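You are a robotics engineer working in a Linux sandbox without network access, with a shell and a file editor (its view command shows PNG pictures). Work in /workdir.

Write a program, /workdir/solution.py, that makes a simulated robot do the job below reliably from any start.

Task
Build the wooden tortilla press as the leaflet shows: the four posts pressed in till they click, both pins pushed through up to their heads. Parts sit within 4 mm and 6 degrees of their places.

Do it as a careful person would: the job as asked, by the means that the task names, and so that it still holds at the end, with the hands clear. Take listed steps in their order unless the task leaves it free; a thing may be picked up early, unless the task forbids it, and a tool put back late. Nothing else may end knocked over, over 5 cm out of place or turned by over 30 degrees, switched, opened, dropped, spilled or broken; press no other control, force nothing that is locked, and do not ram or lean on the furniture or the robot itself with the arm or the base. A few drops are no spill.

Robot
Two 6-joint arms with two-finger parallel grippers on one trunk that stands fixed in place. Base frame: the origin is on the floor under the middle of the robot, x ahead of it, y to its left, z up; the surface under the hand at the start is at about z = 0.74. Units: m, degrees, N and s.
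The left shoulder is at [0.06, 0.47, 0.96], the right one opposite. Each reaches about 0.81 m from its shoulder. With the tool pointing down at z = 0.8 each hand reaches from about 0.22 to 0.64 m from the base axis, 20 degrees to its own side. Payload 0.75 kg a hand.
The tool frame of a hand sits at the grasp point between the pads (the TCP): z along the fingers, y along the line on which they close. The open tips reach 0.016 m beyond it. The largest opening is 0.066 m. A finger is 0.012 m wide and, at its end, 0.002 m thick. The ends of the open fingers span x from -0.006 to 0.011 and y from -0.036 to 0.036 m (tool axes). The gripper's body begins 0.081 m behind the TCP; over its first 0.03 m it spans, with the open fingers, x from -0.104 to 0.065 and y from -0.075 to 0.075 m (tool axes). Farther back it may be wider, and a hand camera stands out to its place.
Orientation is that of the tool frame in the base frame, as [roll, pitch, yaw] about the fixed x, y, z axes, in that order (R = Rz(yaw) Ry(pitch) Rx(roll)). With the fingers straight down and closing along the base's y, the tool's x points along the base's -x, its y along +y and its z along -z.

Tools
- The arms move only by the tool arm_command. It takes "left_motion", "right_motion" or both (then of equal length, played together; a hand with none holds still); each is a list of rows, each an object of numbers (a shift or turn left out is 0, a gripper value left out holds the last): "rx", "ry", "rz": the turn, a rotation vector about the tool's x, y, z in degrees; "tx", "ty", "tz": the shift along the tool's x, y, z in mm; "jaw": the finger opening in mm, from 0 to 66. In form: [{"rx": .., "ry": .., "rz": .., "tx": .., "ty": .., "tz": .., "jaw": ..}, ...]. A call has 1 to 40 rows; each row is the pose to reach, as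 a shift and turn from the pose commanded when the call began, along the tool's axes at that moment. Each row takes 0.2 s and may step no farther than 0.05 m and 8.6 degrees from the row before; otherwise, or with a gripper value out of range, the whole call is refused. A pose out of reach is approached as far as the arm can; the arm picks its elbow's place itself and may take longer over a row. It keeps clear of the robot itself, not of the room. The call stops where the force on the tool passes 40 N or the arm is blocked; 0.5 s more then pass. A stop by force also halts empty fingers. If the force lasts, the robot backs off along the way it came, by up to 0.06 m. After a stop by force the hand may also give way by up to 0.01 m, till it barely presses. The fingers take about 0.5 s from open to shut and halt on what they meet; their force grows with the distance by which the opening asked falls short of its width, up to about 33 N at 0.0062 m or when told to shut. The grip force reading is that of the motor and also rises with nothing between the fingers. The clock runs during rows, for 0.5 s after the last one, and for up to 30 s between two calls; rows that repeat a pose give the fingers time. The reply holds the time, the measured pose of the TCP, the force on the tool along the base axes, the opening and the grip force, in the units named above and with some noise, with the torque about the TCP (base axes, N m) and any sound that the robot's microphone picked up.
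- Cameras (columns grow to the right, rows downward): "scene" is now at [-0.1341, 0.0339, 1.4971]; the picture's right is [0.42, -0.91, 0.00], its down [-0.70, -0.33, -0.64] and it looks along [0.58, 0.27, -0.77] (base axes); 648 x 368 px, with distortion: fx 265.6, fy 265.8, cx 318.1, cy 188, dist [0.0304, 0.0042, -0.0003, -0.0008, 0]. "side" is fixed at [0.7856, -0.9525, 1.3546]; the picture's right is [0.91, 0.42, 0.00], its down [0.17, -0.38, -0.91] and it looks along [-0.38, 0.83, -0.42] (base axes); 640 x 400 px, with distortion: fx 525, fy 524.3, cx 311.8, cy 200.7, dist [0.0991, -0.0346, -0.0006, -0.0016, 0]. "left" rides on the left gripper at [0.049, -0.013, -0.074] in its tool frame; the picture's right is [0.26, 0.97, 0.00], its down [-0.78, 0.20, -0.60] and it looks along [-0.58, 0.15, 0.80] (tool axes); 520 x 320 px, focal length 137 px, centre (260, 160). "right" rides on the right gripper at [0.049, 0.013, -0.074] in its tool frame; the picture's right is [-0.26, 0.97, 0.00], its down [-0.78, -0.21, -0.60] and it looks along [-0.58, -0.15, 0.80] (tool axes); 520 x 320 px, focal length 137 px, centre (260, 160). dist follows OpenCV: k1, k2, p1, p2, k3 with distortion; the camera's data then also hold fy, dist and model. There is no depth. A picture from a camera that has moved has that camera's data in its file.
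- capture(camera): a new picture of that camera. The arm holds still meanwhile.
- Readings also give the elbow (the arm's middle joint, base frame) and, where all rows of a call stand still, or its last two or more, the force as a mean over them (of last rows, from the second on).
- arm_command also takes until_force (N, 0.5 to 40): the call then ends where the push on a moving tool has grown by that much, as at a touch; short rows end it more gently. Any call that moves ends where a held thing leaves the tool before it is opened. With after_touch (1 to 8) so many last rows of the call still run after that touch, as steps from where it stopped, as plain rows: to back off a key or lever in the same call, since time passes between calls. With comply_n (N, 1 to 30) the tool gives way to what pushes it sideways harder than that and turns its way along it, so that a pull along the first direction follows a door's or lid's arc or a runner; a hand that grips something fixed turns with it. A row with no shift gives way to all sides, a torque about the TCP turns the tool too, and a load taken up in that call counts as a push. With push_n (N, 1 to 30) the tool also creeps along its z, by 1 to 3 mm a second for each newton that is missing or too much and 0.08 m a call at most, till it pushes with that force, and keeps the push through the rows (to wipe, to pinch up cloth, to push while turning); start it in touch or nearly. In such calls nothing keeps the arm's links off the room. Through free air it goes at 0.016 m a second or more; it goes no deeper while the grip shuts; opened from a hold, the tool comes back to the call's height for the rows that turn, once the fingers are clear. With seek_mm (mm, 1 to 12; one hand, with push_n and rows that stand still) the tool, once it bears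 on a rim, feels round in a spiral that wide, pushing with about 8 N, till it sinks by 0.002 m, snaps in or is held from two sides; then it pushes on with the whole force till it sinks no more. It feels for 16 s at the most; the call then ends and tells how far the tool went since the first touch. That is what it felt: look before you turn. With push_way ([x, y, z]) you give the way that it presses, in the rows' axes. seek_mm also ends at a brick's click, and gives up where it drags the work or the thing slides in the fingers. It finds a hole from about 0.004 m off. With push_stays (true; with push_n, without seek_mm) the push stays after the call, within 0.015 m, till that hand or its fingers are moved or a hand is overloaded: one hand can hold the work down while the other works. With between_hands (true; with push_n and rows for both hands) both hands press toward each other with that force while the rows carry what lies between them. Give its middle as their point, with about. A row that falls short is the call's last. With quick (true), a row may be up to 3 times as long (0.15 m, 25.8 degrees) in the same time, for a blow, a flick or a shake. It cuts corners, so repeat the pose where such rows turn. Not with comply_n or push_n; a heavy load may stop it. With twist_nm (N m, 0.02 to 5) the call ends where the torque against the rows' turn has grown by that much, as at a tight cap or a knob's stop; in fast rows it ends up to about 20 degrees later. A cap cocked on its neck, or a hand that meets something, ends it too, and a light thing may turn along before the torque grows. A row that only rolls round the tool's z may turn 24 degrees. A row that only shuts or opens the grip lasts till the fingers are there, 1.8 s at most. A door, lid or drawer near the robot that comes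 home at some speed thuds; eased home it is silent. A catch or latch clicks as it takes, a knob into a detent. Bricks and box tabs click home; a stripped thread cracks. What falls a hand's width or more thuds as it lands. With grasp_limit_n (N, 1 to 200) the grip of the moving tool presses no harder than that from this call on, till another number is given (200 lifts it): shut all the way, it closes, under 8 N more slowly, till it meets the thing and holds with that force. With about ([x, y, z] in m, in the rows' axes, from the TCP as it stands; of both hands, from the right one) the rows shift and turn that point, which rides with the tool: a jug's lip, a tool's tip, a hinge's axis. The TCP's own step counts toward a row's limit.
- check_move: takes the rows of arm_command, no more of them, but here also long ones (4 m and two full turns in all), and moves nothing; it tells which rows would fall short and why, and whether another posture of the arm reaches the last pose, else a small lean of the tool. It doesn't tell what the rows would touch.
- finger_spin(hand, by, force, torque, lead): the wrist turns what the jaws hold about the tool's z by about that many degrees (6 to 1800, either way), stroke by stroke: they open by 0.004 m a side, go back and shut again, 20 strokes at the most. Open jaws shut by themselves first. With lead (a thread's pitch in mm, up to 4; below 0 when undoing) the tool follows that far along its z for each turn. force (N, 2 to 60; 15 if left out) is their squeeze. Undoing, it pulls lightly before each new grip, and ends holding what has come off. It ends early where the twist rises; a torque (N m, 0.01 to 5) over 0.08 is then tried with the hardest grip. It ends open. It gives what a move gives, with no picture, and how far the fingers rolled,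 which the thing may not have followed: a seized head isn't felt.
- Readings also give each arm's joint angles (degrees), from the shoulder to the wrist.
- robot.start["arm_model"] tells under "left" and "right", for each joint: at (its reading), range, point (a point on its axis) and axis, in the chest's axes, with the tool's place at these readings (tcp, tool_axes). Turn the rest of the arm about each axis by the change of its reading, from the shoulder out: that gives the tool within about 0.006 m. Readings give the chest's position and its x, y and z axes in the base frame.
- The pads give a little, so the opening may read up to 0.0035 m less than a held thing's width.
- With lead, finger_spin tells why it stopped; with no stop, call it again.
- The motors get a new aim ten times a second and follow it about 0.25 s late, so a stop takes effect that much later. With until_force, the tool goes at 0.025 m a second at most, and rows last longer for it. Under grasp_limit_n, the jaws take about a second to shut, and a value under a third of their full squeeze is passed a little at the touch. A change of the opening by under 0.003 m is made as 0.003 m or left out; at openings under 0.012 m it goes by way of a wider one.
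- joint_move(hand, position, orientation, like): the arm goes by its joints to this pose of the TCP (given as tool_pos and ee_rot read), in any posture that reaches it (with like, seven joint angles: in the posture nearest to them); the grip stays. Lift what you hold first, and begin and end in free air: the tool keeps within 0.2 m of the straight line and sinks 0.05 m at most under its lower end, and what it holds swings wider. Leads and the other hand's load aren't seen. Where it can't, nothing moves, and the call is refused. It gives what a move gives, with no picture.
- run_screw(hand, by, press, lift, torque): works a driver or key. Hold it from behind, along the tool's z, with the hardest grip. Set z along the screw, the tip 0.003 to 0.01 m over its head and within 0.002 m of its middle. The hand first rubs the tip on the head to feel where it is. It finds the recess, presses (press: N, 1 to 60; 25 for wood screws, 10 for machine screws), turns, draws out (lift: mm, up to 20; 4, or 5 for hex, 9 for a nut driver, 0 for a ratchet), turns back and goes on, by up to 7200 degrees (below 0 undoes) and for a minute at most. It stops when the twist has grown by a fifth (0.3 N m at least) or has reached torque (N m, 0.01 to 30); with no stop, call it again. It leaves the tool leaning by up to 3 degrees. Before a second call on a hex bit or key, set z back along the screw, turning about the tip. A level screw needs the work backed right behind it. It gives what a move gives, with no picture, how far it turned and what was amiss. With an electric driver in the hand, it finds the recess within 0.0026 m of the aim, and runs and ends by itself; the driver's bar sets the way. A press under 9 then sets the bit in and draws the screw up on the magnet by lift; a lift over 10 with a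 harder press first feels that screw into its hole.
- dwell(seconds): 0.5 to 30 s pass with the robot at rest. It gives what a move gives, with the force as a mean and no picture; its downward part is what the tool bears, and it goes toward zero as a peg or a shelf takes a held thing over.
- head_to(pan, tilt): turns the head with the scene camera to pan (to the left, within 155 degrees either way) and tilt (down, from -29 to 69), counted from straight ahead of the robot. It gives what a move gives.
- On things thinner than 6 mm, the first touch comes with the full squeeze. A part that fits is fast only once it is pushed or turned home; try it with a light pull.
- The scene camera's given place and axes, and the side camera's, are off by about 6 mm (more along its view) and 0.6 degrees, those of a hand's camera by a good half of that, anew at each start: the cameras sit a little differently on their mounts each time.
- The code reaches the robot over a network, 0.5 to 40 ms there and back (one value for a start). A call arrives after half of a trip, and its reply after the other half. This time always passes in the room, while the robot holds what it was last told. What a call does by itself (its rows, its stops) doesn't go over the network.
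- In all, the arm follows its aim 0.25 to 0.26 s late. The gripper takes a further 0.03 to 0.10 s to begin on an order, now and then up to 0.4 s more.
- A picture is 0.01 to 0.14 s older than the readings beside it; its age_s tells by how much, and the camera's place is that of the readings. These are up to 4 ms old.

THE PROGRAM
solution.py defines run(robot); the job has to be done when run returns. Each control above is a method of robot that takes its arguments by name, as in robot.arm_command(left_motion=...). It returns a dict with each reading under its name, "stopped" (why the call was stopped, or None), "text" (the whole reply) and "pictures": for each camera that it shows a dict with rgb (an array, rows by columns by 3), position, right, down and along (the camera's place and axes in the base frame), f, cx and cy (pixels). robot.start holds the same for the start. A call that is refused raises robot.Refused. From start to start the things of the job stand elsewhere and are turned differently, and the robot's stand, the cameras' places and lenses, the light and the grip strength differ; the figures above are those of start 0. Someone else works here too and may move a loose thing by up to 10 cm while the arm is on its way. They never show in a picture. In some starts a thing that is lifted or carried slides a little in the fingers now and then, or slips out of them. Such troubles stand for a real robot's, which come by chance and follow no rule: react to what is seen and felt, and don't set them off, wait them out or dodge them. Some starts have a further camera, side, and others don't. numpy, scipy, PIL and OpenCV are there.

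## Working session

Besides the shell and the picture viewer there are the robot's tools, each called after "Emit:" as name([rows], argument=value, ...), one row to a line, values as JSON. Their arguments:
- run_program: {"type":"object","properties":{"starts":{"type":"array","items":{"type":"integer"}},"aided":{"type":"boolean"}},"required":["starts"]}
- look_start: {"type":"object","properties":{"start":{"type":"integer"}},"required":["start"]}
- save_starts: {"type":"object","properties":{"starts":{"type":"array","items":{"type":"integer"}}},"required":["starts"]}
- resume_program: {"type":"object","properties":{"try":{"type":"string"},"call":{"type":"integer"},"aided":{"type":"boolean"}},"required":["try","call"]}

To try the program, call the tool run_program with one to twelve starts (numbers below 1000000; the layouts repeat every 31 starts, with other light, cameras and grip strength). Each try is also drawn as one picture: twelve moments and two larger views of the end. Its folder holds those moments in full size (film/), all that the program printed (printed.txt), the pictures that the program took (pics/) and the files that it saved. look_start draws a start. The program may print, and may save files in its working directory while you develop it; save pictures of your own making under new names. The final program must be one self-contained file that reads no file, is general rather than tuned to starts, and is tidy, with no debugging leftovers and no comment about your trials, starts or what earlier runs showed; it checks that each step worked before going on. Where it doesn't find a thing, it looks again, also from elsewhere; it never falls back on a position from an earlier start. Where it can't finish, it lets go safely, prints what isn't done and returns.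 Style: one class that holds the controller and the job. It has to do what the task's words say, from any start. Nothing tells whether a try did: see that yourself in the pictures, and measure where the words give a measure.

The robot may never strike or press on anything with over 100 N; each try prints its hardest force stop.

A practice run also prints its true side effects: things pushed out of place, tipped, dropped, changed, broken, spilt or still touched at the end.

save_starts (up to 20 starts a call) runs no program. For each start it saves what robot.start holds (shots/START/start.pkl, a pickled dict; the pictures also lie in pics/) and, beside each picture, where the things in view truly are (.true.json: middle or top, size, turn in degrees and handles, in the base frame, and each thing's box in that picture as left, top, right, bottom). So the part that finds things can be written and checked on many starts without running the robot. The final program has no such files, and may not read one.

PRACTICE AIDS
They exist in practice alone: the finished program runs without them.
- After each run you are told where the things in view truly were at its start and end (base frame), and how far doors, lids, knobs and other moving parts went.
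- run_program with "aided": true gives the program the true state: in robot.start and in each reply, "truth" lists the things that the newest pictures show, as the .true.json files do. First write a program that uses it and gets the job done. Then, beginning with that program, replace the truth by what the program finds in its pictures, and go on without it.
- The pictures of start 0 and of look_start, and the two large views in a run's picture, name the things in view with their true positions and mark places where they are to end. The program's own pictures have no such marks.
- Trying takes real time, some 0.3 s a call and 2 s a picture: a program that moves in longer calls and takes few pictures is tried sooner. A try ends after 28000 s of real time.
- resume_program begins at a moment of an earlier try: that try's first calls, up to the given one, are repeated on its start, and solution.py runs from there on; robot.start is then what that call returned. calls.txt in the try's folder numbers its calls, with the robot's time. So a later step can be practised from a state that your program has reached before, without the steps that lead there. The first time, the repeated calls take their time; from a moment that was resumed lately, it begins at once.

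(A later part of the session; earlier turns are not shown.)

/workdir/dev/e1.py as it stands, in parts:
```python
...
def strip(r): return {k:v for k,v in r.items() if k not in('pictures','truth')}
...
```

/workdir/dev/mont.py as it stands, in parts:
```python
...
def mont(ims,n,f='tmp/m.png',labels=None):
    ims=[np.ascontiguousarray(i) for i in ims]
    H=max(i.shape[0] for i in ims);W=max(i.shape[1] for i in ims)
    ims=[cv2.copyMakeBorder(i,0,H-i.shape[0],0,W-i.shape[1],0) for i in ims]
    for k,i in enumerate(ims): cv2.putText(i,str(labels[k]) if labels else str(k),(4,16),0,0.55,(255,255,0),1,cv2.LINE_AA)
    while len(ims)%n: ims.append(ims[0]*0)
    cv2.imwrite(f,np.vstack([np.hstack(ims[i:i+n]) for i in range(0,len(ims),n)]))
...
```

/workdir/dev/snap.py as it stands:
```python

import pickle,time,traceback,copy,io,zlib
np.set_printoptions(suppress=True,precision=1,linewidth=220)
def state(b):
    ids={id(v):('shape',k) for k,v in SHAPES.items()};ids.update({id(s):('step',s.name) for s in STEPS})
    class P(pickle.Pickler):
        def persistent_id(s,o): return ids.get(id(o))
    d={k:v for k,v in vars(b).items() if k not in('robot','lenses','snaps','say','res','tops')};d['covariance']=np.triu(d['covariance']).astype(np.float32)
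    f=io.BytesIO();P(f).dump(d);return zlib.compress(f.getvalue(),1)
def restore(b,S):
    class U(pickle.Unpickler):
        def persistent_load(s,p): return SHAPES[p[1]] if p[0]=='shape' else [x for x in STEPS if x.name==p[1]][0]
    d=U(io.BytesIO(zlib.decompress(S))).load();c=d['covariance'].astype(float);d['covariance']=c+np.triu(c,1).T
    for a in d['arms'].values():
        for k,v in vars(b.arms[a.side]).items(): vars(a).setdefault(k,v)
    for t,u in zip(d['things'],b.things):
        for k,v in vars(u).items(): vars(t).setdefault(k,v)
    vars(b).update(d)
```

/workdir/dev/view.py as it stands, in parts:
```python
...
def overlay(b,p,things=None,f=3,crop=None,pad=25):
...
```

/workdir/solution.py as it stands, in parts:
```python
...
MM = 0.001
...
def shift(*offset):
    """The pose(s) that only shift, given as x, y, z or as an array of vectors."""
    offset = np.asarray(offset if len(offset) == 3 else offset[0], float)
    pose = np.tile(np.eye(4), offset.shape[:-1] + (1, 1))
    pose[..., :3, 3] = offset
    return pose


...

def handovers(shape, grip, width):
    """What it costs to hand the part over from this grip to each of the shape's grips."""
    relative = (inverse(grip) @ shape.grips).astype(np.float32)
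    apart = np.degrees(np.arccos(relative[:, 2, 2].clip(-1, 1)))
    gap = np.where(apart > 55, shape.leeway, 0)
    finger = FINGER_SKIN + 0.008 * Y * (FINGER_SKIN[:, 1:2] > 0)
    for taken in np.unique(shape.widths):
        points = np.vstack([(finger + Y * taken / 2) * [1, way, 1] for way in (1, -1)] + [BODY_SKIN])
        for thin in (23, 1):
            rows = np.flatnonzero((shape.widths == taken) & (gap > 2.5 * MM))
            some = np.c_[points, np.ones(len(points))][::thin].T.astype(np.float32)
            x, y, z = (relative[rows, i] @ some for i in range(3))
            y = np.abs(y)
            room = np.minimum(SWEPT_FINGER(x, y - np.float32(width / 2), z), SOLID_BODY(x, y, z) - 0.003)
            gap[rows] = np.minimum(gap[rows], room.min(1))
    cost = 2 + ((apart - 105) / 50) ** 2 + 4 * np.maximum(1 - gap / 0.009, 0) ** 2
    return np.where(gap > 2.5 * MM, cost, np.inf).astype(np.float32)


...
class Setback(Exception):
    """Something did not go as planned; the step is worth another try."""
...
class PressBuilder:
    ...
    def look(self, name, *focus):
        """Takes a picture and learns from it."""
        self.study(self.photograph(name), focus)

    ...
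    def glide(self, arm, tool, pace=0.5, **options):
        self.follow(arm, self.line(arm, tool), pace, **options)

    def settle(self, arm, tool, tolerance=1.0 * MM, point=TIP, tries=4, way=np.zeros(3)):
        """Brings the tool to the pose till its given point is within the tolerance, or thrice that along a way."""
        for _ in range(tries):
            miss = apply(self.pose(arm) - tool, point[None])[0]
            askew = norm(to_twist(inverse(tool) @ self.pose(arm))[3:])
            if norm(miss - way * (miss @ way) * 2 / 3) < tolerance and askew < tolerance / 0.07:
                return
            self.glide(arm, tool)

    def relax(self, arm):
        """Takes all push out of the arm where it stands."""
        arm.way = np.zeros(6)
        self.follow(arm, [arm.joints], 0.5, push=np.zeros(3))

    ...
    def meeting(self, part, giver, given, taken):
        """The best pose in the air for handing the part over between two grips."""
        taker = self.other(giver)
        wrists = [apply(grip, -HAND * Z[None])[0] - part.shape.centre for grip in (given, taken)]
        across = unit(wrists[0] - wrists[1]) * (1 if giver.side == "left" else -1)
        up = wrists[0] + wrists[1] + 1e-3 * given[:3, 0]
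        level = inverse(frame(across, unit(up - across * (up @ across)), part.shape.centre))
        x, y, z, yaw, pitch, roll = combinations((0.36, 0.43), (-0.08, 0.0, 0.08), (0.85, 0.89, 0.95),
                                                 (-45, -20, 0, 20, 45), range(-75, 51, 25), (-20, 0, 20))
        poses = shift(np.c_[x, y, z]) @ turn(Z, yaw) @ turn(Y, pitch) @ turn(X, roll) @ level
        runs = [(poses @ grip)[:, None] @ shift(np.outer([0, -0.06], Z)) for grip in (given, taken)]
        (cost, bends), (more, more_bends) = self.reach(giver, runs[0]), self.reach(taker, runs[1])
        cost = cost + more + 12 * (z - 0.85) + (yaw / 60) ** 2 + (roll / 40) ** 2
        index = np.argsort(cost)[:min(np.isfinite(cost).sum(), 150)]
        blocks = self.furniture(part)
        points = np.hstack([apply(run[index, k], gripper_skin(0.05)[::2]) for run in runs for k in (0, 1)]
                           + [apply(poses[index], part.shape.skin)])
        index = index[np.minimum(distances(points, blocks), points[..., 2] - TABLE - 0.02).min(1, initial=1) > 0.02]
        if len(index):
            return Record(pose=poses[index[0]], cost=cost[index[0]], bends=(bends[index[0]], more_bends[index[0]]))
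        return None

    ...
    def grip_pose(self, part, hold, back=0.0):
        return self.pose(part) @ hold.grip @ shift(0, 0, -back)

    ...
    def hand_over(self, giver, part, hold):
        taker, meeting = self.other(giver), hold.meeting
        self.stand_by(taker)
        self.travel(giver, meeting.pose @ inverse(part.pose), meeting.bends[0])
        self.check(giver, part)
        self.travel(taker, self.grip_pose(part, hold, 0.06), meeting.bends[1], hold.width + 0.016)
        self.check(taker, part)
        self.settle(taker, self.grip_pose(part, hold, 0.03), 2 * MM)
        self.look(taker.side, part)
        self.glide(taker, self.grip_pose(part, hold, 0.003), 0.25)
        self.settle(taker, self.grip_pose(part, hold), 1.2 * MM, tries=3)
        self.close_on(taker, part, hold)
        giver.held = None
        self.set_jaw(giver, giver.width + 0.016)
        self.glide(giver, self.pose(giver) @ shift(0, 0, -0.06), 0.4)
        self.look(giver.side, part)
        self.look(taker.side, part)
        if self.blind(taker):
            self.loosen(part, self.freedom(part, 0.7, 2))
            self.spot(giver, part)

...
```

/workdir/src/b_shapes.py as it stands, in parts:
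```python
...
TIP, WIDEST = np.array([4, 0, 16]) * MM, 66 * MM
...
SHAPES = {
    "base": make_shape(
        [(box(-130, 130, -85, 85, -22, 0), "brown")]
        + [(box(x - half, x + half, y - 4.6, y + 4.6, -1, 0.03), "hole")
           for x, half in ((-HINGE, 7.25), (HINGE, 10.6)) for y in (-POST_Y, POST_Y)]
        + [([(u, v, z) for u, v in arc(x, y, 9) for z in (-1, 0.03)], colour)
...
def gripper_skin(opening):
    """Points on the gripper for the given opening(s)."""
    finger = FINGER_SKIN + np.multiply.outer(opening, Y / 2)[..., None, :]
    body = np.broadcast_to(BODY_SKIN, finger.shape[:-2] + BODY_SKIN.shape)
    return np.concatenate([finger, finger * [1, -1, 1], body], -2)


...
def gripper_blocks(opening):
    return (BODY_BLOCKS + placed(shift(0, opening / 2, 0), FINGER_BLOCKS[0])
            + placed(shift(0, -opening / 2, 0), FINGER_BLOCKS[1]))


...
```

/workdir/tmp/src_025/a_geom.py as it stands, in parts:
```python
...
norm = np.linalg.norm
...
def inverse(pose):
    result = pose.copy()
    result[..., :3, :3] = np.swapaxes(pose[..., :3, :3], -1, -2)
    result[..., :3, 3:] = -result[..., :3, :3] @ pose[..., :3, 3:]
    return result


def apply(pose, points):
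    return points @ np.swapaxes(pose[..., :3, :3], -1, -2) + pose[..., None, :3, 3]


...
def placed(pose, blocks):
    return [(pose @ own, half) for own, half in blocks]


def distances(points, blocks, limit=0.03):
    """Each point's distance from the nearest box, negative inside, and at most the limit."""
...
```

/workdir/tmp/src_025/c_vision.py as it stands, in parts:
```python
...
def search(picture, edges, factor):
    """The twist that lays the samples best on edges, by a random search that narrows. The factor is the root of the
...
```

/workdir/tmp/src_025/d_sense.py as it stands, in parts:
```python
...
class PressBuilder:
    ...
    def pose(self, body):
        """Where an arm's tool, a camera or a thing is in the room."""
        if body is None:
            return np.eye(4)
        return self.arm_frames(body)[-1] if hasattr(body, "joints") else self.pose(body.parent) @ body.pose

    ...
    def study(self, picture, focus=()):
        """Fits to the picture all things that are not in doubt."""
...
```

```bash
cd /workdir; cat > tmp/c.py <<'E'
from dev.view import *
run='026_start151';ims=[]
for n in (209,211,216):
    b,p,foc=at(run,n);b.study(p,foc);l,r=b.arms['left'],b.arms['right']
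    Tl,Tr=b.pose(l),b.pose(r)
    pts=apply(Tl,gripper_skin(l.opening));d=distances(pts,placed(Tr,gripper_blocks(r.opening)))
    i=d.argmin();print(n,'gap %.1f'%(d[i]*1e3),'left pt',gripper_skin(l.opening)[i]*1e3,'in right',apply(inverse(Tr),pts[i][None])*1e3)
    pts=apply(Tr,gripper_skin(r.opening));d=distances(pts,placed(Tl,gripper_blocks(l.opening)))
    i=d.argmin();print(n,'gap %.1f'%(d[i]*1e3),'right pt',gripper_skin(r.opening)[i]*1e3,'in left',apply(inverse(Tl),pts[i][None])*1e3)
    P=b.pose(r.held);pts=apply(Tl,gripper_skin(l.opening));print('  part gap',distances(pts,placed(P,r.held.shape.blocks)).min()*1e3, 'part in right',(inverse(Tr)@P)[:3].round(3).tolist())
    print('  left in part',(inverse(P)@Tl)[:3].round(3).tolist())
    ims.append(overlay(b,p,[r.held],2))
mont(ims,2)
E
./py tmp/c.py
```

```text
209 gap 30.0 left pt [-2.  18.2 16. ] in right [[-585.8  118.8  235.2]]
209 gap 30.0 right pt [-2.  14.4 16. ] in left [[  14.1 -569.6  248.3]]
  part gap 30.0 part in right [[0.008, -0.003, -1.0, 0.028], [1.0, -0.001, 0.008, -0.0], [-0.001, -1.0, 0.003, 0.012]]
  left in part [[0.78, -0.056, -0.624, 0.126], [-0.518, -0.618, -0.592, -0.202], [-0.352, 0.784, -0.511, 0.609]]
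211 gap 30.0 left pt [-2.  15.2 16. ] in right [[-72.4  -4.8  37. ]]
211 gap 30.0 right pt [-2.  14.4 16. ] in left [[17.7 -6.1 86.1]]
  part gap 5.434808 part in right [[0.009, -0.002, -1.0, 0.028], [1.0, -0.0, 0.009, -0.0], [-0.0, -1.0, 0.002, 0.011]]
  left in part [[1.0, 0.01, 0.005, -0.004], [0.01, -1.0, -0.01, -0.01], [0.004, 0.01, -1.0, 0.117]]
216 gap 30.0 left pt [-2.  15.1 16. ] in right [[-66.8  -7.8  35.8]]
216 gap 30.0 right pt [-2.  14.4 16. ] in left [[23.  -3.4 80.2]]
  part gap 2.0344763 part in right [[0.008, 0.021, -1.0, 0.03], [1.0, 0.003, 0.008, -0.0], [0.003, -1.0, -0.021, 0.013]]
  left in part [[0.999, 0.033, -0.027, -0.006], [0.034, -0.999, 0.03, -0.01], [-0.026, -0.031, -0.999, 0.113]]
```

View /workdir/tmp/m.png

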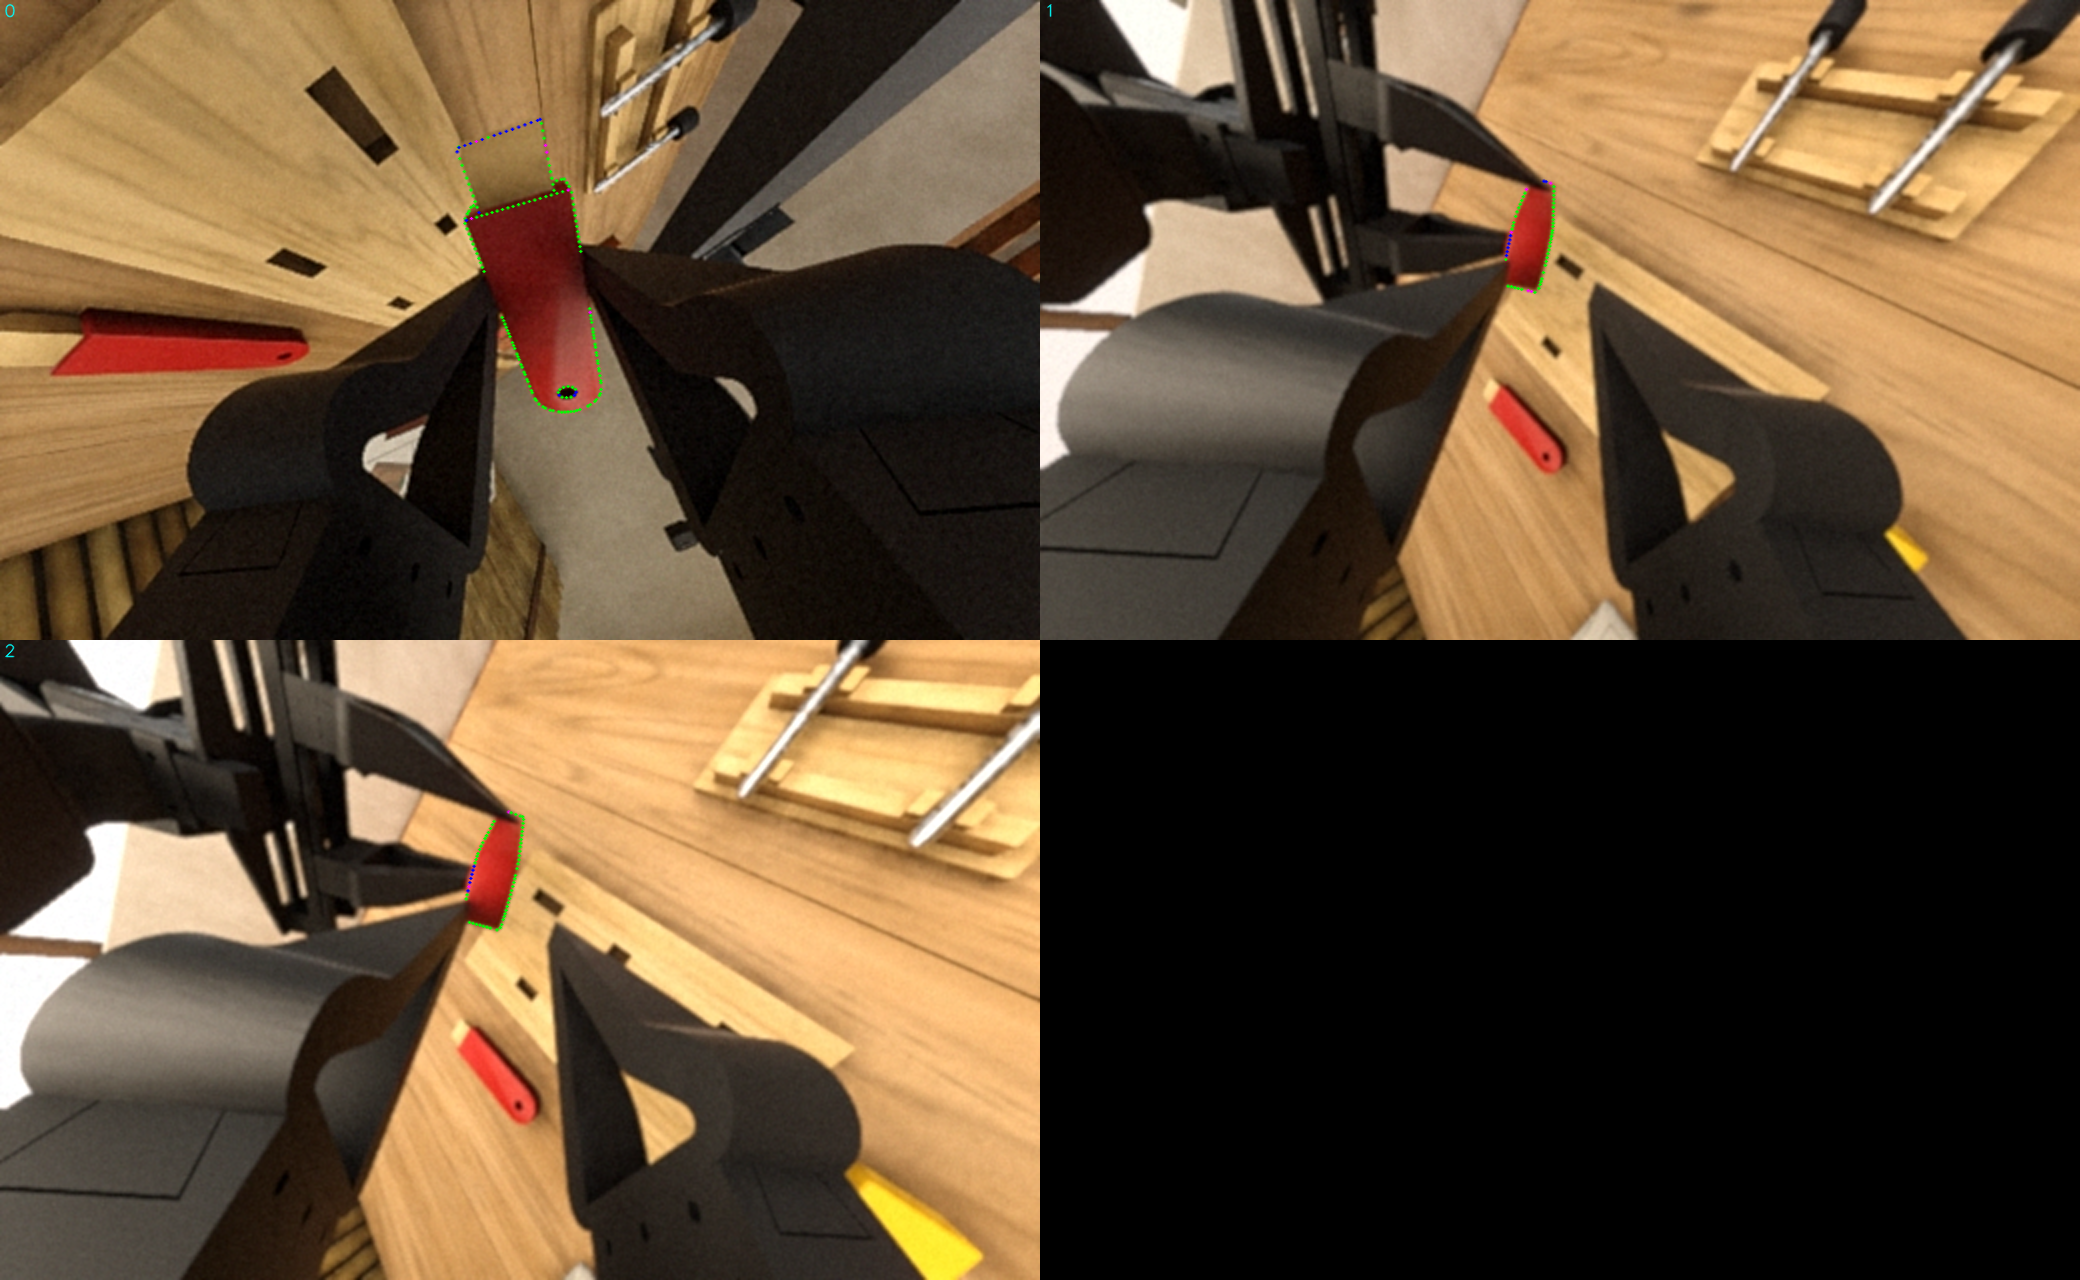

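```bash
cd /workdir; cat > tmp/c.py <<'E'
import re,glob,collections
from dev.load import *
C=collections.Counter();big=[]
for d in sorted(glob.glob('runs/02[3-6]_start*')):
    mode=kind=None
    for l in open(d+'/log.txt'):
        m=re.search(r'\d (pick|regrip) ([a-z ]+?)( \d.*| left| right)?$',l.rstrip())
        if m: mode,kind=m[1],m[2]
        m=re.search(r' hand_over \w+ ([a-z ]+)',l)
        if m: mode,kind='hand',m[1].strip()
        m=re.search(r'grip at \[(.*?)\] z \[(.*?)\] w (\S+)',l)
        if m and mode in('pick','hand') and kind in SHAPES:
            s=SHAPES[kind];p=np.array(m[1].split(),float)/1e3;z=np.array(m[2].split(),float)
            g=s.grips[(norm(s.grips[:,:3,3]-p,axis=1)*100+norm(s.grips[:,:3,2]-z,axis=1)+abs(s.widths-float(m[3]))*100).argmin()]
            pts=apply(inverse(g),s.skin);so=TIP[2]-pts[np.abs(pts[:,0]-.004)<.012,2].min()
            C[mode,kind,int(so*100)*10]+=1
        m=re.search(r'settle \d calls miss \[(.*?)\]',l)
        if m and norm(np.array(m[1].split(),float))>5: big.append((d[5:],l.split()[0],mode,kind,m[1]))
for k in sorted(C): print(k,C[k])
for x in big: print(x)
E
./py tmp/c.py; F=2 W=0 N=2 ./py dev/view.py 026_start151:253:tall_post 026_start151:255:tall_post
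```

```text
('hand', 'block', 10) 22
('hand', 'block', 20) 1
('hand', 'block', 30) 2
('hand', 'lever', 10) 2
('hand', 'lever', 20) 9
('hand', 'lever', 30) 7
('hand', 'lever', 50) 1
('hand', 'pin', 0) 2
('hand', 'pin', 10) 2
('hand', 'pin', 20) 1
('hand', 'short post', 10) 12
('hand', 'short post', 20) 81
('hand', 'short post', 30) 28
('hand', 'tall post', 10) 4
('hand', 'tall post', 20) 19
('hand', 'tall post', 30) 2
('hand', 'tall post', 40) 50
('hand', 'tall post', 50) 24
('hand', 'tall post', 60) 7
('pick', 'block', 10) 24
('pick', 'block', 20) 33
('pick', 'block', 30) 1
('pick', 'lever', 10) 23
('pick', 'lever', 20) 31
('pick', 'pin', 0) 88
('pick', 'pin', 10) 28
('pick', 'pin', 20) 1
('pick', 'plate', 10) 53
('pick', 'plate', 20) 4
('pick', 'short post', 10) 120
('pick', 'short post', 20) 2
('pick', 'short post', 40) 2
('pick', 'tall post', 10) 114
('pick', 'tall post', 20) 1
('pick', 'tall post', 50) 1
('023_start63', '110', 'pick', 'short post', ' 0.3 -2.4  4.7')
('024_start102', '429', 'pick', 'short post', '4.1 1.3 3. ')
('024_start102', '470', 'pick', 'tall post', ' 2.7 -1.6  6.7')
('025_start129', '165', 'hand', 'tall post', '-2.3 -5.   2.4')
('025_start138', '63', 'hand', 'short post', '-1.3  6.2  3.7')
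('025_start146', '124', 'hand', 'short post', '-3.1 -3.9  1.8')
('025_start148', '450', 'pick', 'pin', '1.  4.  2.9')
('026_start107', '169', 'hand', 'short post', '-2.8 -3.7  2.5')
('026_start125', '367', 'pick', 'block', '-2.4 -2.8  4.2')
('026_start149', '469', 'pick', 'lever', '1.4 3.3 4.8')
('026_start151', '215', 'hand', 'tall post', '-11.3   1.3  -8.7')
('026_start151', '220', 'hand', 'tall post', ' 10.8 -19.7  -4.9')
('026_start152', '97', 'pick', 'short post', ' 3.4 -1.6  3.7')
('026_start153', '112', 'pick', 'short post', '-5.  -0.6  3.6')
('026_start153', '389', 'pick', 'block', ' 2.5 -3.6  7.9')
('026_start154', '412', 'pick', 'block', ' 2.2 -1.  -4.4')
```

View /workdir/tmp/m.png

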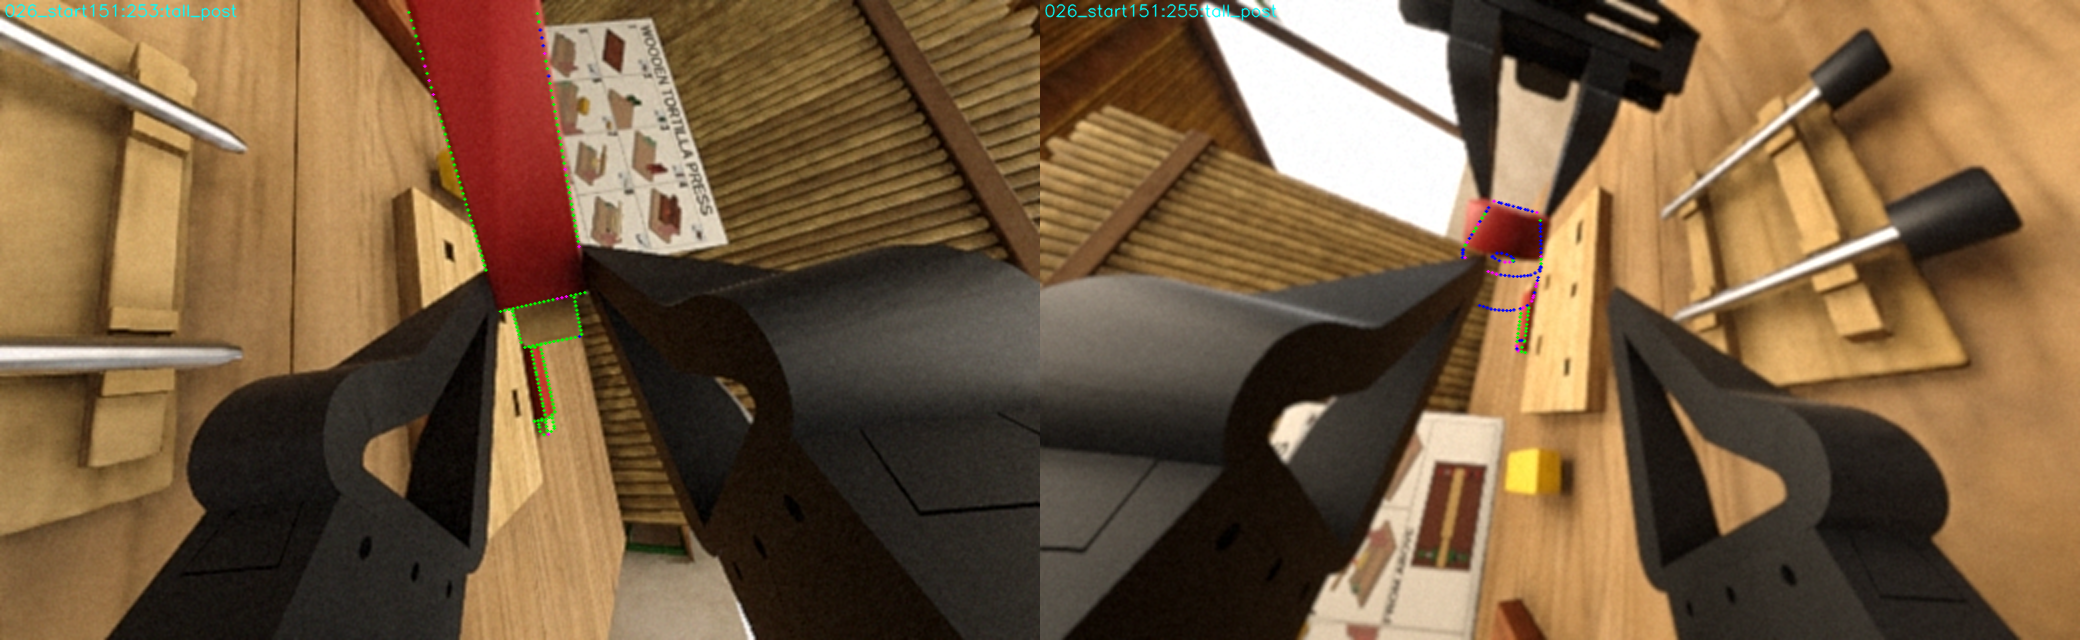

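```bash
cd /workdir; awk '$1>=545 && $1<=705' runs/026_start107/log.txt | grep -v "withdraw\|recover\|adv to" | cut -c1-165 | head -100
```

```text
545   825   look left *base:0.68/77(0.5mm 0.1d) *pin:0.59/35(4.6mm 0.8d)[1mm 1d] pin:0.21/59[6mm 12d]
547   827   look left *base:0.71/77(0.4mm 0.1d) *pin:0.71/14(1.1mm 0.4d)[2mm 0d] pin:0.21/56[6mm 12d]
549   828   look left *base:0.71/77(0.4mm 0.1d) *pin:0.75/15(1.0mm 0.3d)[2mm 0d] pin:0.25/59[6mm 12d]
551   830   look left *base:0.74/77(0.3mm 0.1d) *pin:0.76/15(1.0mm 0.3d)[1mm 0d] pin:0.22/58[6mm 12d]
551   830 release left
556   836   look left *base:0.93/218(0.5mm 0.1d) *pin:0.89/29(1.1mm 0.3d) pin:0.12/42[6mm 12d]
556   836 appraised pin of the plate True off [0.1 0.2 0.1] rot [ 0. -0. -0.] mid est [-101.6    0.5   31. ] true [-102.     0.2   30. ] yaw 0 tilt 15 base [0.36, 0.
556   836 ATTEMPT pressure block
556   836 locate pin
556   836 confirm pin
559   845   look right 
559   845   detect pin 0.82 [279.5 -87.9 764.5] [4mm 2d]
559   845      cpu onward 8.2
559   845 pick block right
562   861   look right pin:0.41/136[4mm 2d] *block:0.99/108(0.4mm 0.1d)
564   862   look right pin:0.29/158[4mm 2d] *block:0.99/116(1.1mm 0.1d)
568   866   close: miss [-1.1 -0.8  0.6  0.  -0.2  0.3] grip at [-27.    0.   22.6] z [ 0.3  0.  -1. ] w 0.03 cost 1.6
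569   868   closed 28.9 33.4
570   869 INJECT drop block [ 384.4 -128.4  789.9]
572   871 SETBACK the block has slipped @ carry_out > insert > fetch > pick_up > pick > pick > glide > follow > play > command > command > order
572   871 ATTEMPT pressure block
577   876 locate block
577   876 confirm block
579   878   look right pin:0.38/84[4mm 2d]
579   878   detect block 0.93 [ 372.4 -143.4  755.5] [2mm 2d]
579   878 pick block right
581   882   look right *block:1.00/99(0.9mm 0.6d)
583   884   look right pin:0.46/156[4mm 2d] *block:0.94/113(1.0mm 0.1d)
586   887   close: miss [-0.6  0.7 -0.3 -0.1  0.  -0. ] grip at [19.2  0.  24.6] z [-0.3  0.  -1. ] w 0.03 cost 2.0
587   888   closed 28.9 32.7
589   890   look right pin:0.45/159[4mm 2d] *block:0.92/108(1.4mm 0.6d)
589   890 approach right pressure block
592   898   look right *plate:0.97/160(0.4mm 0.1d) *block:0.87/106(0.1mm 0.8d)
592   898      mid est [-0.8 -1.2 94.3] true [-1. -1. 94.] yaw 0 tilt 1 base [0.36, 0.101] -91.0
592   898 enter right
594   899   look right *plate:0.93/141(0.6mm 0.1d) *block:0.90/105(0.2mm 0.3d)
594   899      mid est [-0.1  1.  70.8] true [-0.  1. 71.] yaw 0 tilt 1 base [0.36, 0.101] -91.0
598   902   look right *plate:0.94/154(0.7mm 0.2d) *block:0.89/107(0.3mm 0.3d)
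598   902 press right 
599   904 release right
605   914   look left *plate:0.85/277(1.0mm 0.2d) *block:0.83/116(1.6mm 0.5d) short_post:0.43/45[2mm 1d]
605   914 appraised pressure block True off [ 0.4 -0.5 -0.8] rot [-0.2 -0.1  0.2] mid est [ 0.2  0.4 50.2] true [-0.  1. 51.] yaw 0 tilt 0 base [0.36, 0.101] -91.0
605   914 ATTEMPT lever
605   914 pick lever left
607   920   look left *lever:0.89/177(1.5mm 0.2d) leaflet:0.47/61[5mm 1d]
609   922   look left *lever:0.84/172(0.8mm 0.1d) leaflet:0.43/48[5mm 1d]
612   925   close: miss [ 0.6  0.5 -0.5 -0.3  0.1 -0.1] grip at [-86.   0.   6.] z [ 0.  0. -1.] w 0.03 cost 1.2
613   926   closed 29.3 32.7
615   928   look left *lever:0.74/133(0.9mm 0.6d) leaflet:0.45/55[5mm 1d]
615   928 set_down left
616   930 INJECT drop lever [591.1 406.  808.9]
618   932 SETBACK the lever has slipped @ carry_out > insert > fetch > set_down > travel > travel_to > follow > play > command > command > order
618   932 ATTEMPT lever
622   935 locate lever
622   935 confirm lever
624   937   look left 
624   937   detect lever 0.79 [594.4 399.8 752. ] [0mm 0d]
624   937 pick lever left
626   945   look left *lever:0.94/192(1.6mm 0.4d) leaflet:0.31/45[5mm 1d]
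628   946   look left *lever:0.88/191(0.4mm 0.2d)
632   950   close: miss [ 0.2  1.1  0.  -0.1  0.1  0. ] grip at [-94.   0.  12.] z [ 0.  0. -1.] w 0.03 cost 1.5
633   951   closed 29.3 33.2
635   953   look left *lever:0.77/149(0.2mm 0.4d)
635   953 approach left lever
637   957   look left *lever:0.86/150(0.4mm 0.0d) *base:1.00/20(0.2mm 0.1d)
637   957      mid est [ -8.3   1.3 137.5] true [ -7.    1.9 138. ] yaw 0 tilt 1 base [0.36, 0.101] -91.0
637   957 enter left
639   958   look left *lever:0.87/149(0.4mm 0.0d) *base:0.84/29(0.2mm 0.1d)
639   958      mid est [ -9.9   0.3 115.7] true [ -8.   -0.1 117. ] yaw 0 tilt 0 base [0.36, 0.101] -91.0
642   960   look left *lever:0.85/154(0.2mm 0.1d) *base:1.00/39(0.1mm 0.1d)
642   960 lower left
647   964   look left *lever:0.90/154(0.1mm 0.1d) *base:0.93/49(0.4mm 0.1d)
647   964      mid est [-9.2  0.6 83.9] true [-7.   0.9 85. ] yaw 0 tilt 1 base [0.36, 0.101] -91.0
648   966 release left
653   973   look left *lever:0.87/288(1.4mm 1.1d) *base:0.84/179(0.4mm 0.1d) pin:0.41/44[4mm 2d]
653   973 appraised lever True off [ 1.3  0.8 -1.5] rot [1.1 0.3 0.3] mid est [-8.   0.2 79. ] true [-7.  -0.1 79. ] yaw 1 tilt 0 base [0.36, 0.101] -91.0
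653   973 ATTEMPT pin of the lever
653   973 pick pin right
656   982   look right *pin:0.65/99(4.3mm 7.5d) lever:0.48/50[2mm 1d]
659   984   look right *pin:0.75/121(5.2mm 3.8d)
664   990   close: miss [ 0.6  0.2 -0.4 -0.3 -0.2  0.1] grip at [ 3.1 18.  11.6] z [-0.3  0.  -1. ] w 0.0078 cost 2.0
665   991   closed 6.2 33.0
667   993   look right *pin:0.75/55(6.6mm 6.6d)[4mm 9d]
667   993 show right
668   996 spot left pin
670  1000   look left *pin:0.69/63(7.4mm 15.4d)
671  1004 approach right pin of the lever
673  1007   look right *base:1.00/108(0.2mm 0.1d) *pin:0.97/53(1.3mm 0.6d)[1mm 0d]
673  1007      mid est [102.4 -97.3  77.7] true [102.7 -98.2  76. ] yaw 0 tilt 27 base [0.36, 0.101] -91.0
673  1007 spot left pin base
673  1007 enter right
675  1009   look right *base:0.95/135(0.2mm 0.1d) *pin:0.96/53(1.4mm 0.7d)[2mm 0d]
675  1009      mid est [102.4 -83.8  79. ] true [102.5 -84.2  77. ] yaw 0 tilt 27 base [0.36, 0.101] -91.0
679  1013   look right *base:0.84/238(0.6mm 0.2d) *pin:0.93/53(1.9mm 0.9d)[2mm 2d]
679  1013 slide right 
681  1015   look right *base:0.67/147(0.2mm 0.1d) *pin:0.97/54(2.2mm 1.7d)[1mm 2d]
683  1017   look right *base:0.65/146(0.2mm 0.1d) *pin:0.88/57(2.5mm 2.2d)[1mm 5d]
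685  1018   look right *base:0.94/74(1.7mm 0.7d) *pin:0.84/58(3.5mm 2.8d)[2mm 4d]
687  1020   look right *base:0.94/75(3.3mm 1.4d) *pin:0.86/56(3.7mm 2.7d)[2mm 3d]
689  1022   look right *base:0.99/75(2.9mm 1.2d) *pin:0.82/57(4.0mm 2.8d)[3mm 2d]
```

```bash
cd /workdir; awk '$1>=673 && $1<=743' runs/026_start107/log.txt | grep -v "withdraw\|recover" | cut -c1-165 | head -70;  F=4 W=130,100 N=3 ./py dev/view.py 026_start107:659:pin 026_start107:667:pin 026_start107:670:pin 026_start107:675:pin 026_start107:683:pin 026_start107:689:pin
```

```text
673  1007   look right *base:1.00/108(0.2mm 0.1d) *pin:0.97/53(1.3mm 0.6d)[1mm 0d]
673  1007      mid est [102.4 -97.3  77.7] true [102.7 -98.2  76. ] yaw 0 tilt 27 base [0.36, 0.101] -91.0
673  1007 spot left pin base
673  1007 enter right
675  1009   look right *base:0.95/135(0.2mm 0.1d) *pin:0.96/53(1.4mm 0.7d)[2mm 0d]
675  1009      mid est [102.4 -83.8  79. ] true [102.5 -84.2  77. ] yaw 0 tilt 27 base [0.36, 0.101] -91.0
677  1012   adv to 72 F0: off [ -1.1 -72.7   0.9] rot [ 0.  -0.2  0.1] F [ 5.9 -4.3 -0.7] w 6.2
678  1013   adv to 69 F1: off [  0.4 -64.9   0.6] rot [ 0.4  0.4 -0.2] F [ 1.  -0.8  1. ] w 6.2
679  1013   look right *base:0.84/238(0.6mm 0.2d) *pin:0.93/53(1.9mm 0.9d)[2mm 2d]
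679  1013 slide right 
680  1015   adv to 53 F0: off [ -1.3 -60.4  -1.3] rot [-0.4 -0.1  0.7] F [ 7.7 -7.7  0.7] w 6.2
681  1015   look right *base:0.67/147(0.2mm 0.1d) *pin:0.97/54(2.2mm 1.7d)[1mm 2d]
682  1017   adv to 50 F0: off [ -2.  -60.3  -2.6] rot [-0.5 -0.7  0.9] F [10.2 -8.1 -0. ] w 6.2
683  1017   look right *base:0.65/146(0.2mm 0.1d) *pin:0.88/57(2.5mm 2.2d)[1mm 5d]
684  1018   adv to 50 F2: off [ -1.7 -55.1  -0.5] rot [-0.1 -0.3  0.4] F [ 7.3 -8.2  1.2] w 6.6
685  1018   look right *base:0.94/74(1.7mm 0.7d) *pin:0.84/58(3.5mm 2.8d)[2mm 4d]
686  1020   adv to 50 F2: off [  0.1 -52.3  -0.1] rot [-0.1 -0.   0.1] F [ 7.1 -8.2 -0.9] w 6.6
687  1020   look right *base:0.94/75(3.3mm 1.4d) *pin:0.86/56(3.7mm 2.7d)[2mm 3d]
688  1022   adv to 50 F2: off [ -0.4 -53.1  -1.4] rot [-0.3 -0.3  0.2] F [ 7.9 -9.3  0.5] w 6.6
689  1022   look right *base:0.99/75(2.9mm 1.2d) *pin:0.82/57(4.0mm 2.8d)[3mm 2d]
690  1024   adv to 50 F2: off [  0.4 -53.9  -1.7] rot [-0.2 -0.1  0.3] F [  6.7 -10.    0.6] w 6.6
691  1024   look right *base:0.97/74(2.4mm 0.9d) *pin:0.86/57(4.6mm 3.3d)[4mm 2d]
692  1026   adv to 50 F2: off [ -0.8 -51.4  -0. ] rot [-0.1 -0.6  0. ] F [ 9.2 -9.1  1.2] w 6.6
693  1026   look right *base:0.95/78(1.3mm 0.4d) *pin:0.87/59(4.9mm 3.3d)[4mm 2d]
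694  1028   adv to 50 F2: off [ -0.4 -49.8   0.5] rot [-0.1 -0.2  0.2] F [  7.3 -10.4  -0.6] w 6.6
695  1028   look right *base:0.91/78(1.0mm 0.3d) *pin:0.87/62(5.0mm 3.4d)[5mm 2d]
696  1030   adv to 50 F2: off [ -1.1 -52.9  -0.4] rot [-0.1  0.1  0.2] F [  7.  -10.7   3.7] w 6.6
697  1030   look right *base:0.95/74(3.5mm 1.0d) *pin:0.86/62(5.0mm 3.7d)[4mm 3d]
697  1030 release right
702  1036   look right *base:0.97/115(0.6mm 0.1d) *pin:1.00/89(5.7mm 3.0d)
702  1036 appraised pin of the lever False off [ -0.5 -62.2   0.9] rot [ 5.9 -0.1  2.4] mid est [103.2 -61.6  76.1] true [103.5 -61.   77. ] yaw 2 tilt 17 base [0.38
702  1036 ATTEMPT pin of the lever
702  1036 regrip pin of the lever pin
705  1044   look right *pin:0.96/115(0.7mm 0.4d)
707  1046   look right *pin:0.97/124(0.4mm 0.3d)
712  1050   close: miss [ 0.4 -0.4  0.4  0.2 -0.1  0.2] grip at [  2.7 -18.   10.2] z [-0.2  0.3 -0.9] w 0.0185 cost 3.7
713  1051   closed 17.5 33.1
713  1051 slide right 
714  1053   adv to 50 F0: off [ -1.3 -51.2  -1.3] rot [ 0.1 -0.3  0.2] F [ 3.3 -3.7 -0.4] w 17.5
715  1053   look right *base:0.71/130(0.3mm 0.2d) *pin:0.82/99(1.0mm 1.0d)[4mm 1d]
716  1055   adv to 41 F0: off [ -0.6 -40.6  -0.2] rot [ 0.1 -0.1  0.4] F [ 4.2 -2.   0.2] w 17.5
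717  1055   look right *base:0.84/131(0.5mm 0.4d) *pin:0.87/84(0.8mm 0.7d)[3mm 0d]
718  1057   adv to 29 F0: off [ -0.8 -28.3  -0.2] rot [ 0.1 -0.2  0.3] F [ 4.5 -4.5  1.1] w 17.5
719  1057   look right *base:0.88/115(0.5mm 0.0d) *pin:0.89/72(0.5mm 0.9d)[3mm 0d]
720  1059   adv to 17 F0: off [ -0.1 -15.6   0.1] rot [ 0.2 -0.1  0.3] F [ 4.3 -4.3  0.6] w 17.5
721  1059   look right *base:0.91/99(0.9mm 0.3d) *pin:0.91/54(0.6mm 0.6d)[3mm 0d]
722  1060   adv to 4 F0: off [ 0.1 -2.4  0.1] rot [-0.  -0.2  0.1] F [ 6.1 -4.8  0.1] w 17.5
723  1060   look right *base:0.90/82(1.7mm 0.6d) *pin:0.83/32(0.4mm 0.5d)[3mm 0d]
724  1062   adv to -2 F0: off [-0.5  0.1 -0.7] rot [-0.3 -0.3  0.1] F [ 7.4 -7.8  2.5] w 17.5
725  1062   look right *base:0.80/84(1.3mm 0.6d) *pin:0.86/14(0.6mm 0.1d)[3mm 1d]
726  1064   adv to -2 F2: off [-0.7  0.9 -1.3] rot [-0.4 -0.3  0.3] F [ 0.9 -4.7  5.1] w 17.5
727  1064   look right *base:0.86/82(1.3mm 0.4d) *pin:0.84/15(0.6mm 0.2d)[3mm 1d]
727  1064 release right
734  1079   look left *base:1.00/64(0.6mm 0.2d) *pin:0.76/34(0.3mm 0.5d)
734  1079 appraised pin of the lever True off [0.1 0.  0.1] rot [ 0.1 -0.  -0.1] mid est [101.7   0.4  80. ] true [101.3   0.2  80. ] yaw 0 tilt 14 base [0.384, 0.10
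736  1081   look left *base:0.95/169(1.0mm 0.3d) *pin:1.00/30(0.2mm 0.1d)
736  1081 finish
743  1092 END []
```

View /workdir/tmp/m.png

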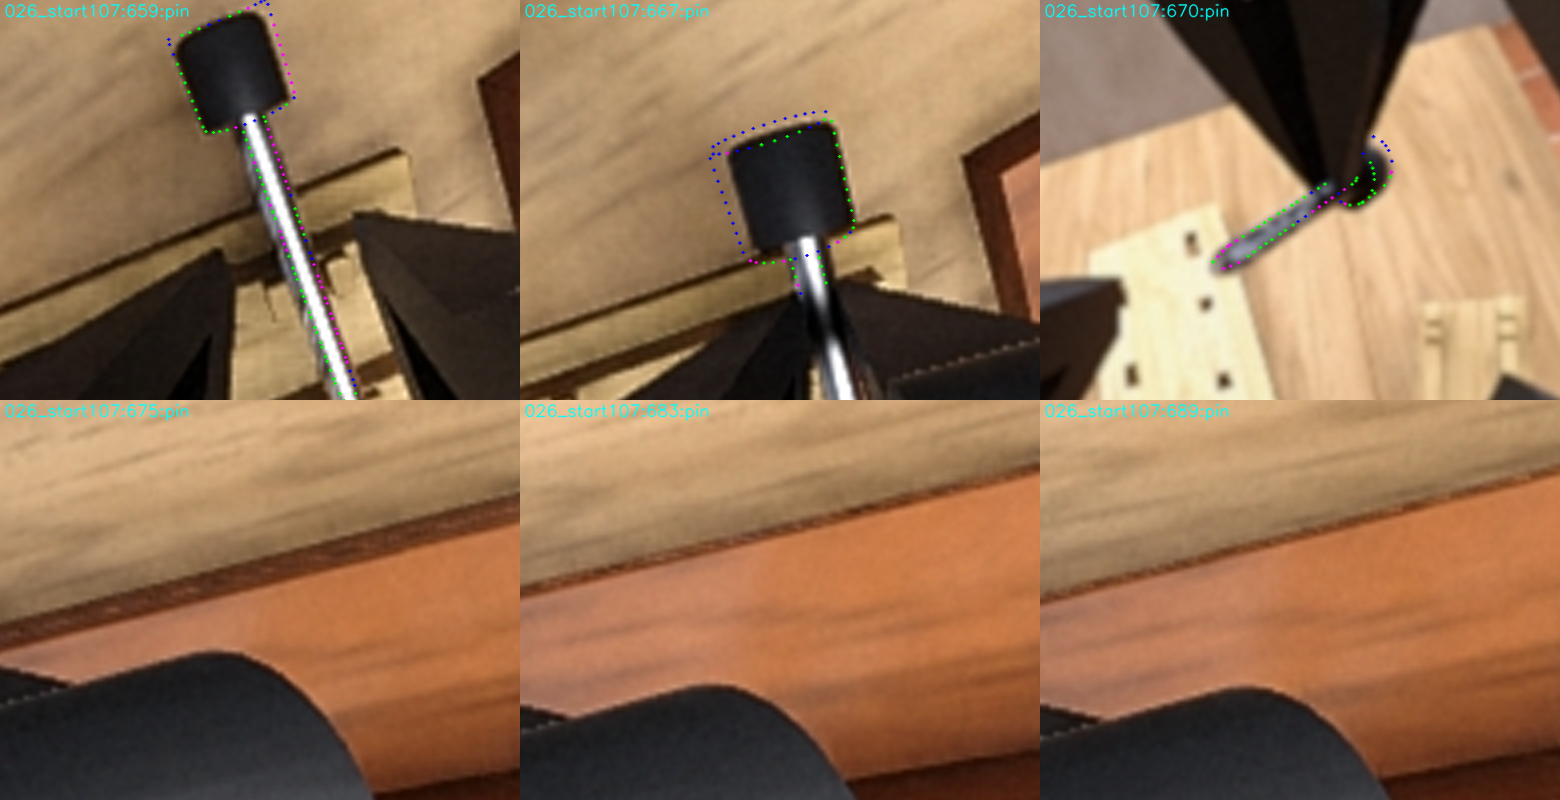

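```bash
cd /workdir; cat > tmp/ed.py <<'E'
from dev.sub import *
sub('''def handovers(shape, grip, width):''','''def standoff(shape, grip):
    """How far the tool is drawn back from a grip for its fingertips to be clear of the part."""
    points = apply(inverse(grip), shape.skin) - TIP
    return max(0.03, 0.007 - points[np.abs(points[:, 0]) < 0.012, 2].min(initial=0))


def handovers(shape, grip, width):''')
sub('''        runs = [(poses @ grip)[:, None] @ shift(np.outer([0, -0.06], Z)) for grip in (given, taken)]
''','''        backs = [standoff(part.shape, grip) + 0.03 for grip in (given, taken)]
        runs = [(poses @ grip)[:, None] @ shift(np.outer([0, -back], Z)) for grip, back in zip((given, taken), backs)]
''')
sub('''            return Record(pose=poses[index[0]], cost=cost[index[0]], bends=(bends[index[0]], more_bends[index[0]]))
''','''            i = index[0]
            return Record(pose=poses[i], cost=cost[i], bends=(bends[i], more_bends[i]), backs=backs)
''')
sub('''self.grip_pose(part, hold, 0.06), meeting.bends[1]''','''self.grip_pose(part, hold, meeting.backs[1]), meeting.bends[1]''')
sub('''        self.settle(taker, self.grip_pose(part, hold, 0.03), 2 * MM)
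        self.look(taker.side, part)
''','''        self.settle(taker, self.grip_pose(part, hold, standoff(part.shape, hold.grip)), 2 * MM)
        self.look(taker.side, part)
''')
sub('''self.glide(giver, self.pose(giver) @ shift(0, 0, -0.06), 0.4)''','''self.glide(giver, self.pose(giver) @ shift(0, 0, -meeting.backs[0]), 0.4)''')
sub('''                return
            self.glide(arm, tool)

    def relax''','''                return
            self.glide(arm, tool)
        if norm(apply(self.pose(arm) - tool, point[None])) > 0.012:
            raise Setback("the hand is held up")

    def relax''')
E
./py tmp/ed.py; ./mk; ./py dev/lint.py solution.py -l | grep -v 'unused local'; grep -n "settle(" src/*.py; grep -h "settle [0-9] calls" runs/02[3-6]*/log.txt | sed -E 's/.*miss \[([^]]*)\].*/\1/' | awk '{n=sqrt($1*$1+$2*$2+$3*$3); h[int(n)]++} END{for(k in h) print k,h[k]}' | sort -n
```

```text
self attrs undefined set()
methods unused set()
fields unused set()
src/f_move.py:101:    def settle(self, arm, tool, tolerance=1.0 * MM, point=TIP, tries=4, way=np.zeros(3)):
src/h_hands.py:50:        self.settle(arm, self.grip_pose(part, hold, 0.025), 3 * MM)
src/h_hands.py:56:        self.settle(arm, self.grip_pose(part, hold, 0.02), np.clip(gap / 3, 0.8 * MM, 1.5 * MM))
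src/h_hands.py:58:        self.settle(arm, self.grip_pose(part, hold), 1.5 * MM, tries=2)
src/h_hands.py:75:        self.settle(taker, self.grip_pose(part, hold, standoff(part.shape, hold.grip)), 2 * MM)
src/h_hands.py:78:        self.settle(taker, self.grip_pose(part, hold), 1.2 * MM, tries=3)
src/hh_drag.py:113:        self.settle(arm, shift(0.008 * back) @ self.grip_pose(part, hold), 1.1 * MM, way=unit(back))
src/i_fit.py:30:        self.settle(job.arm, self.target(job, back, aside), tolerance, lead, 5, self.heading(job))
src/i_fit.py:196:        self.settle(arm, start, 1.5 * MM)
src/i_fit.py:199:            self.settle(arm, self.pose(self.base) @ place @ shift(-back * Y) @ NUDGES[i], 1.2 * MM, tries=3)
1 2
2 20
3 35
4 26
5 9
6 2
7 2
9 1
14 1
22 1
```

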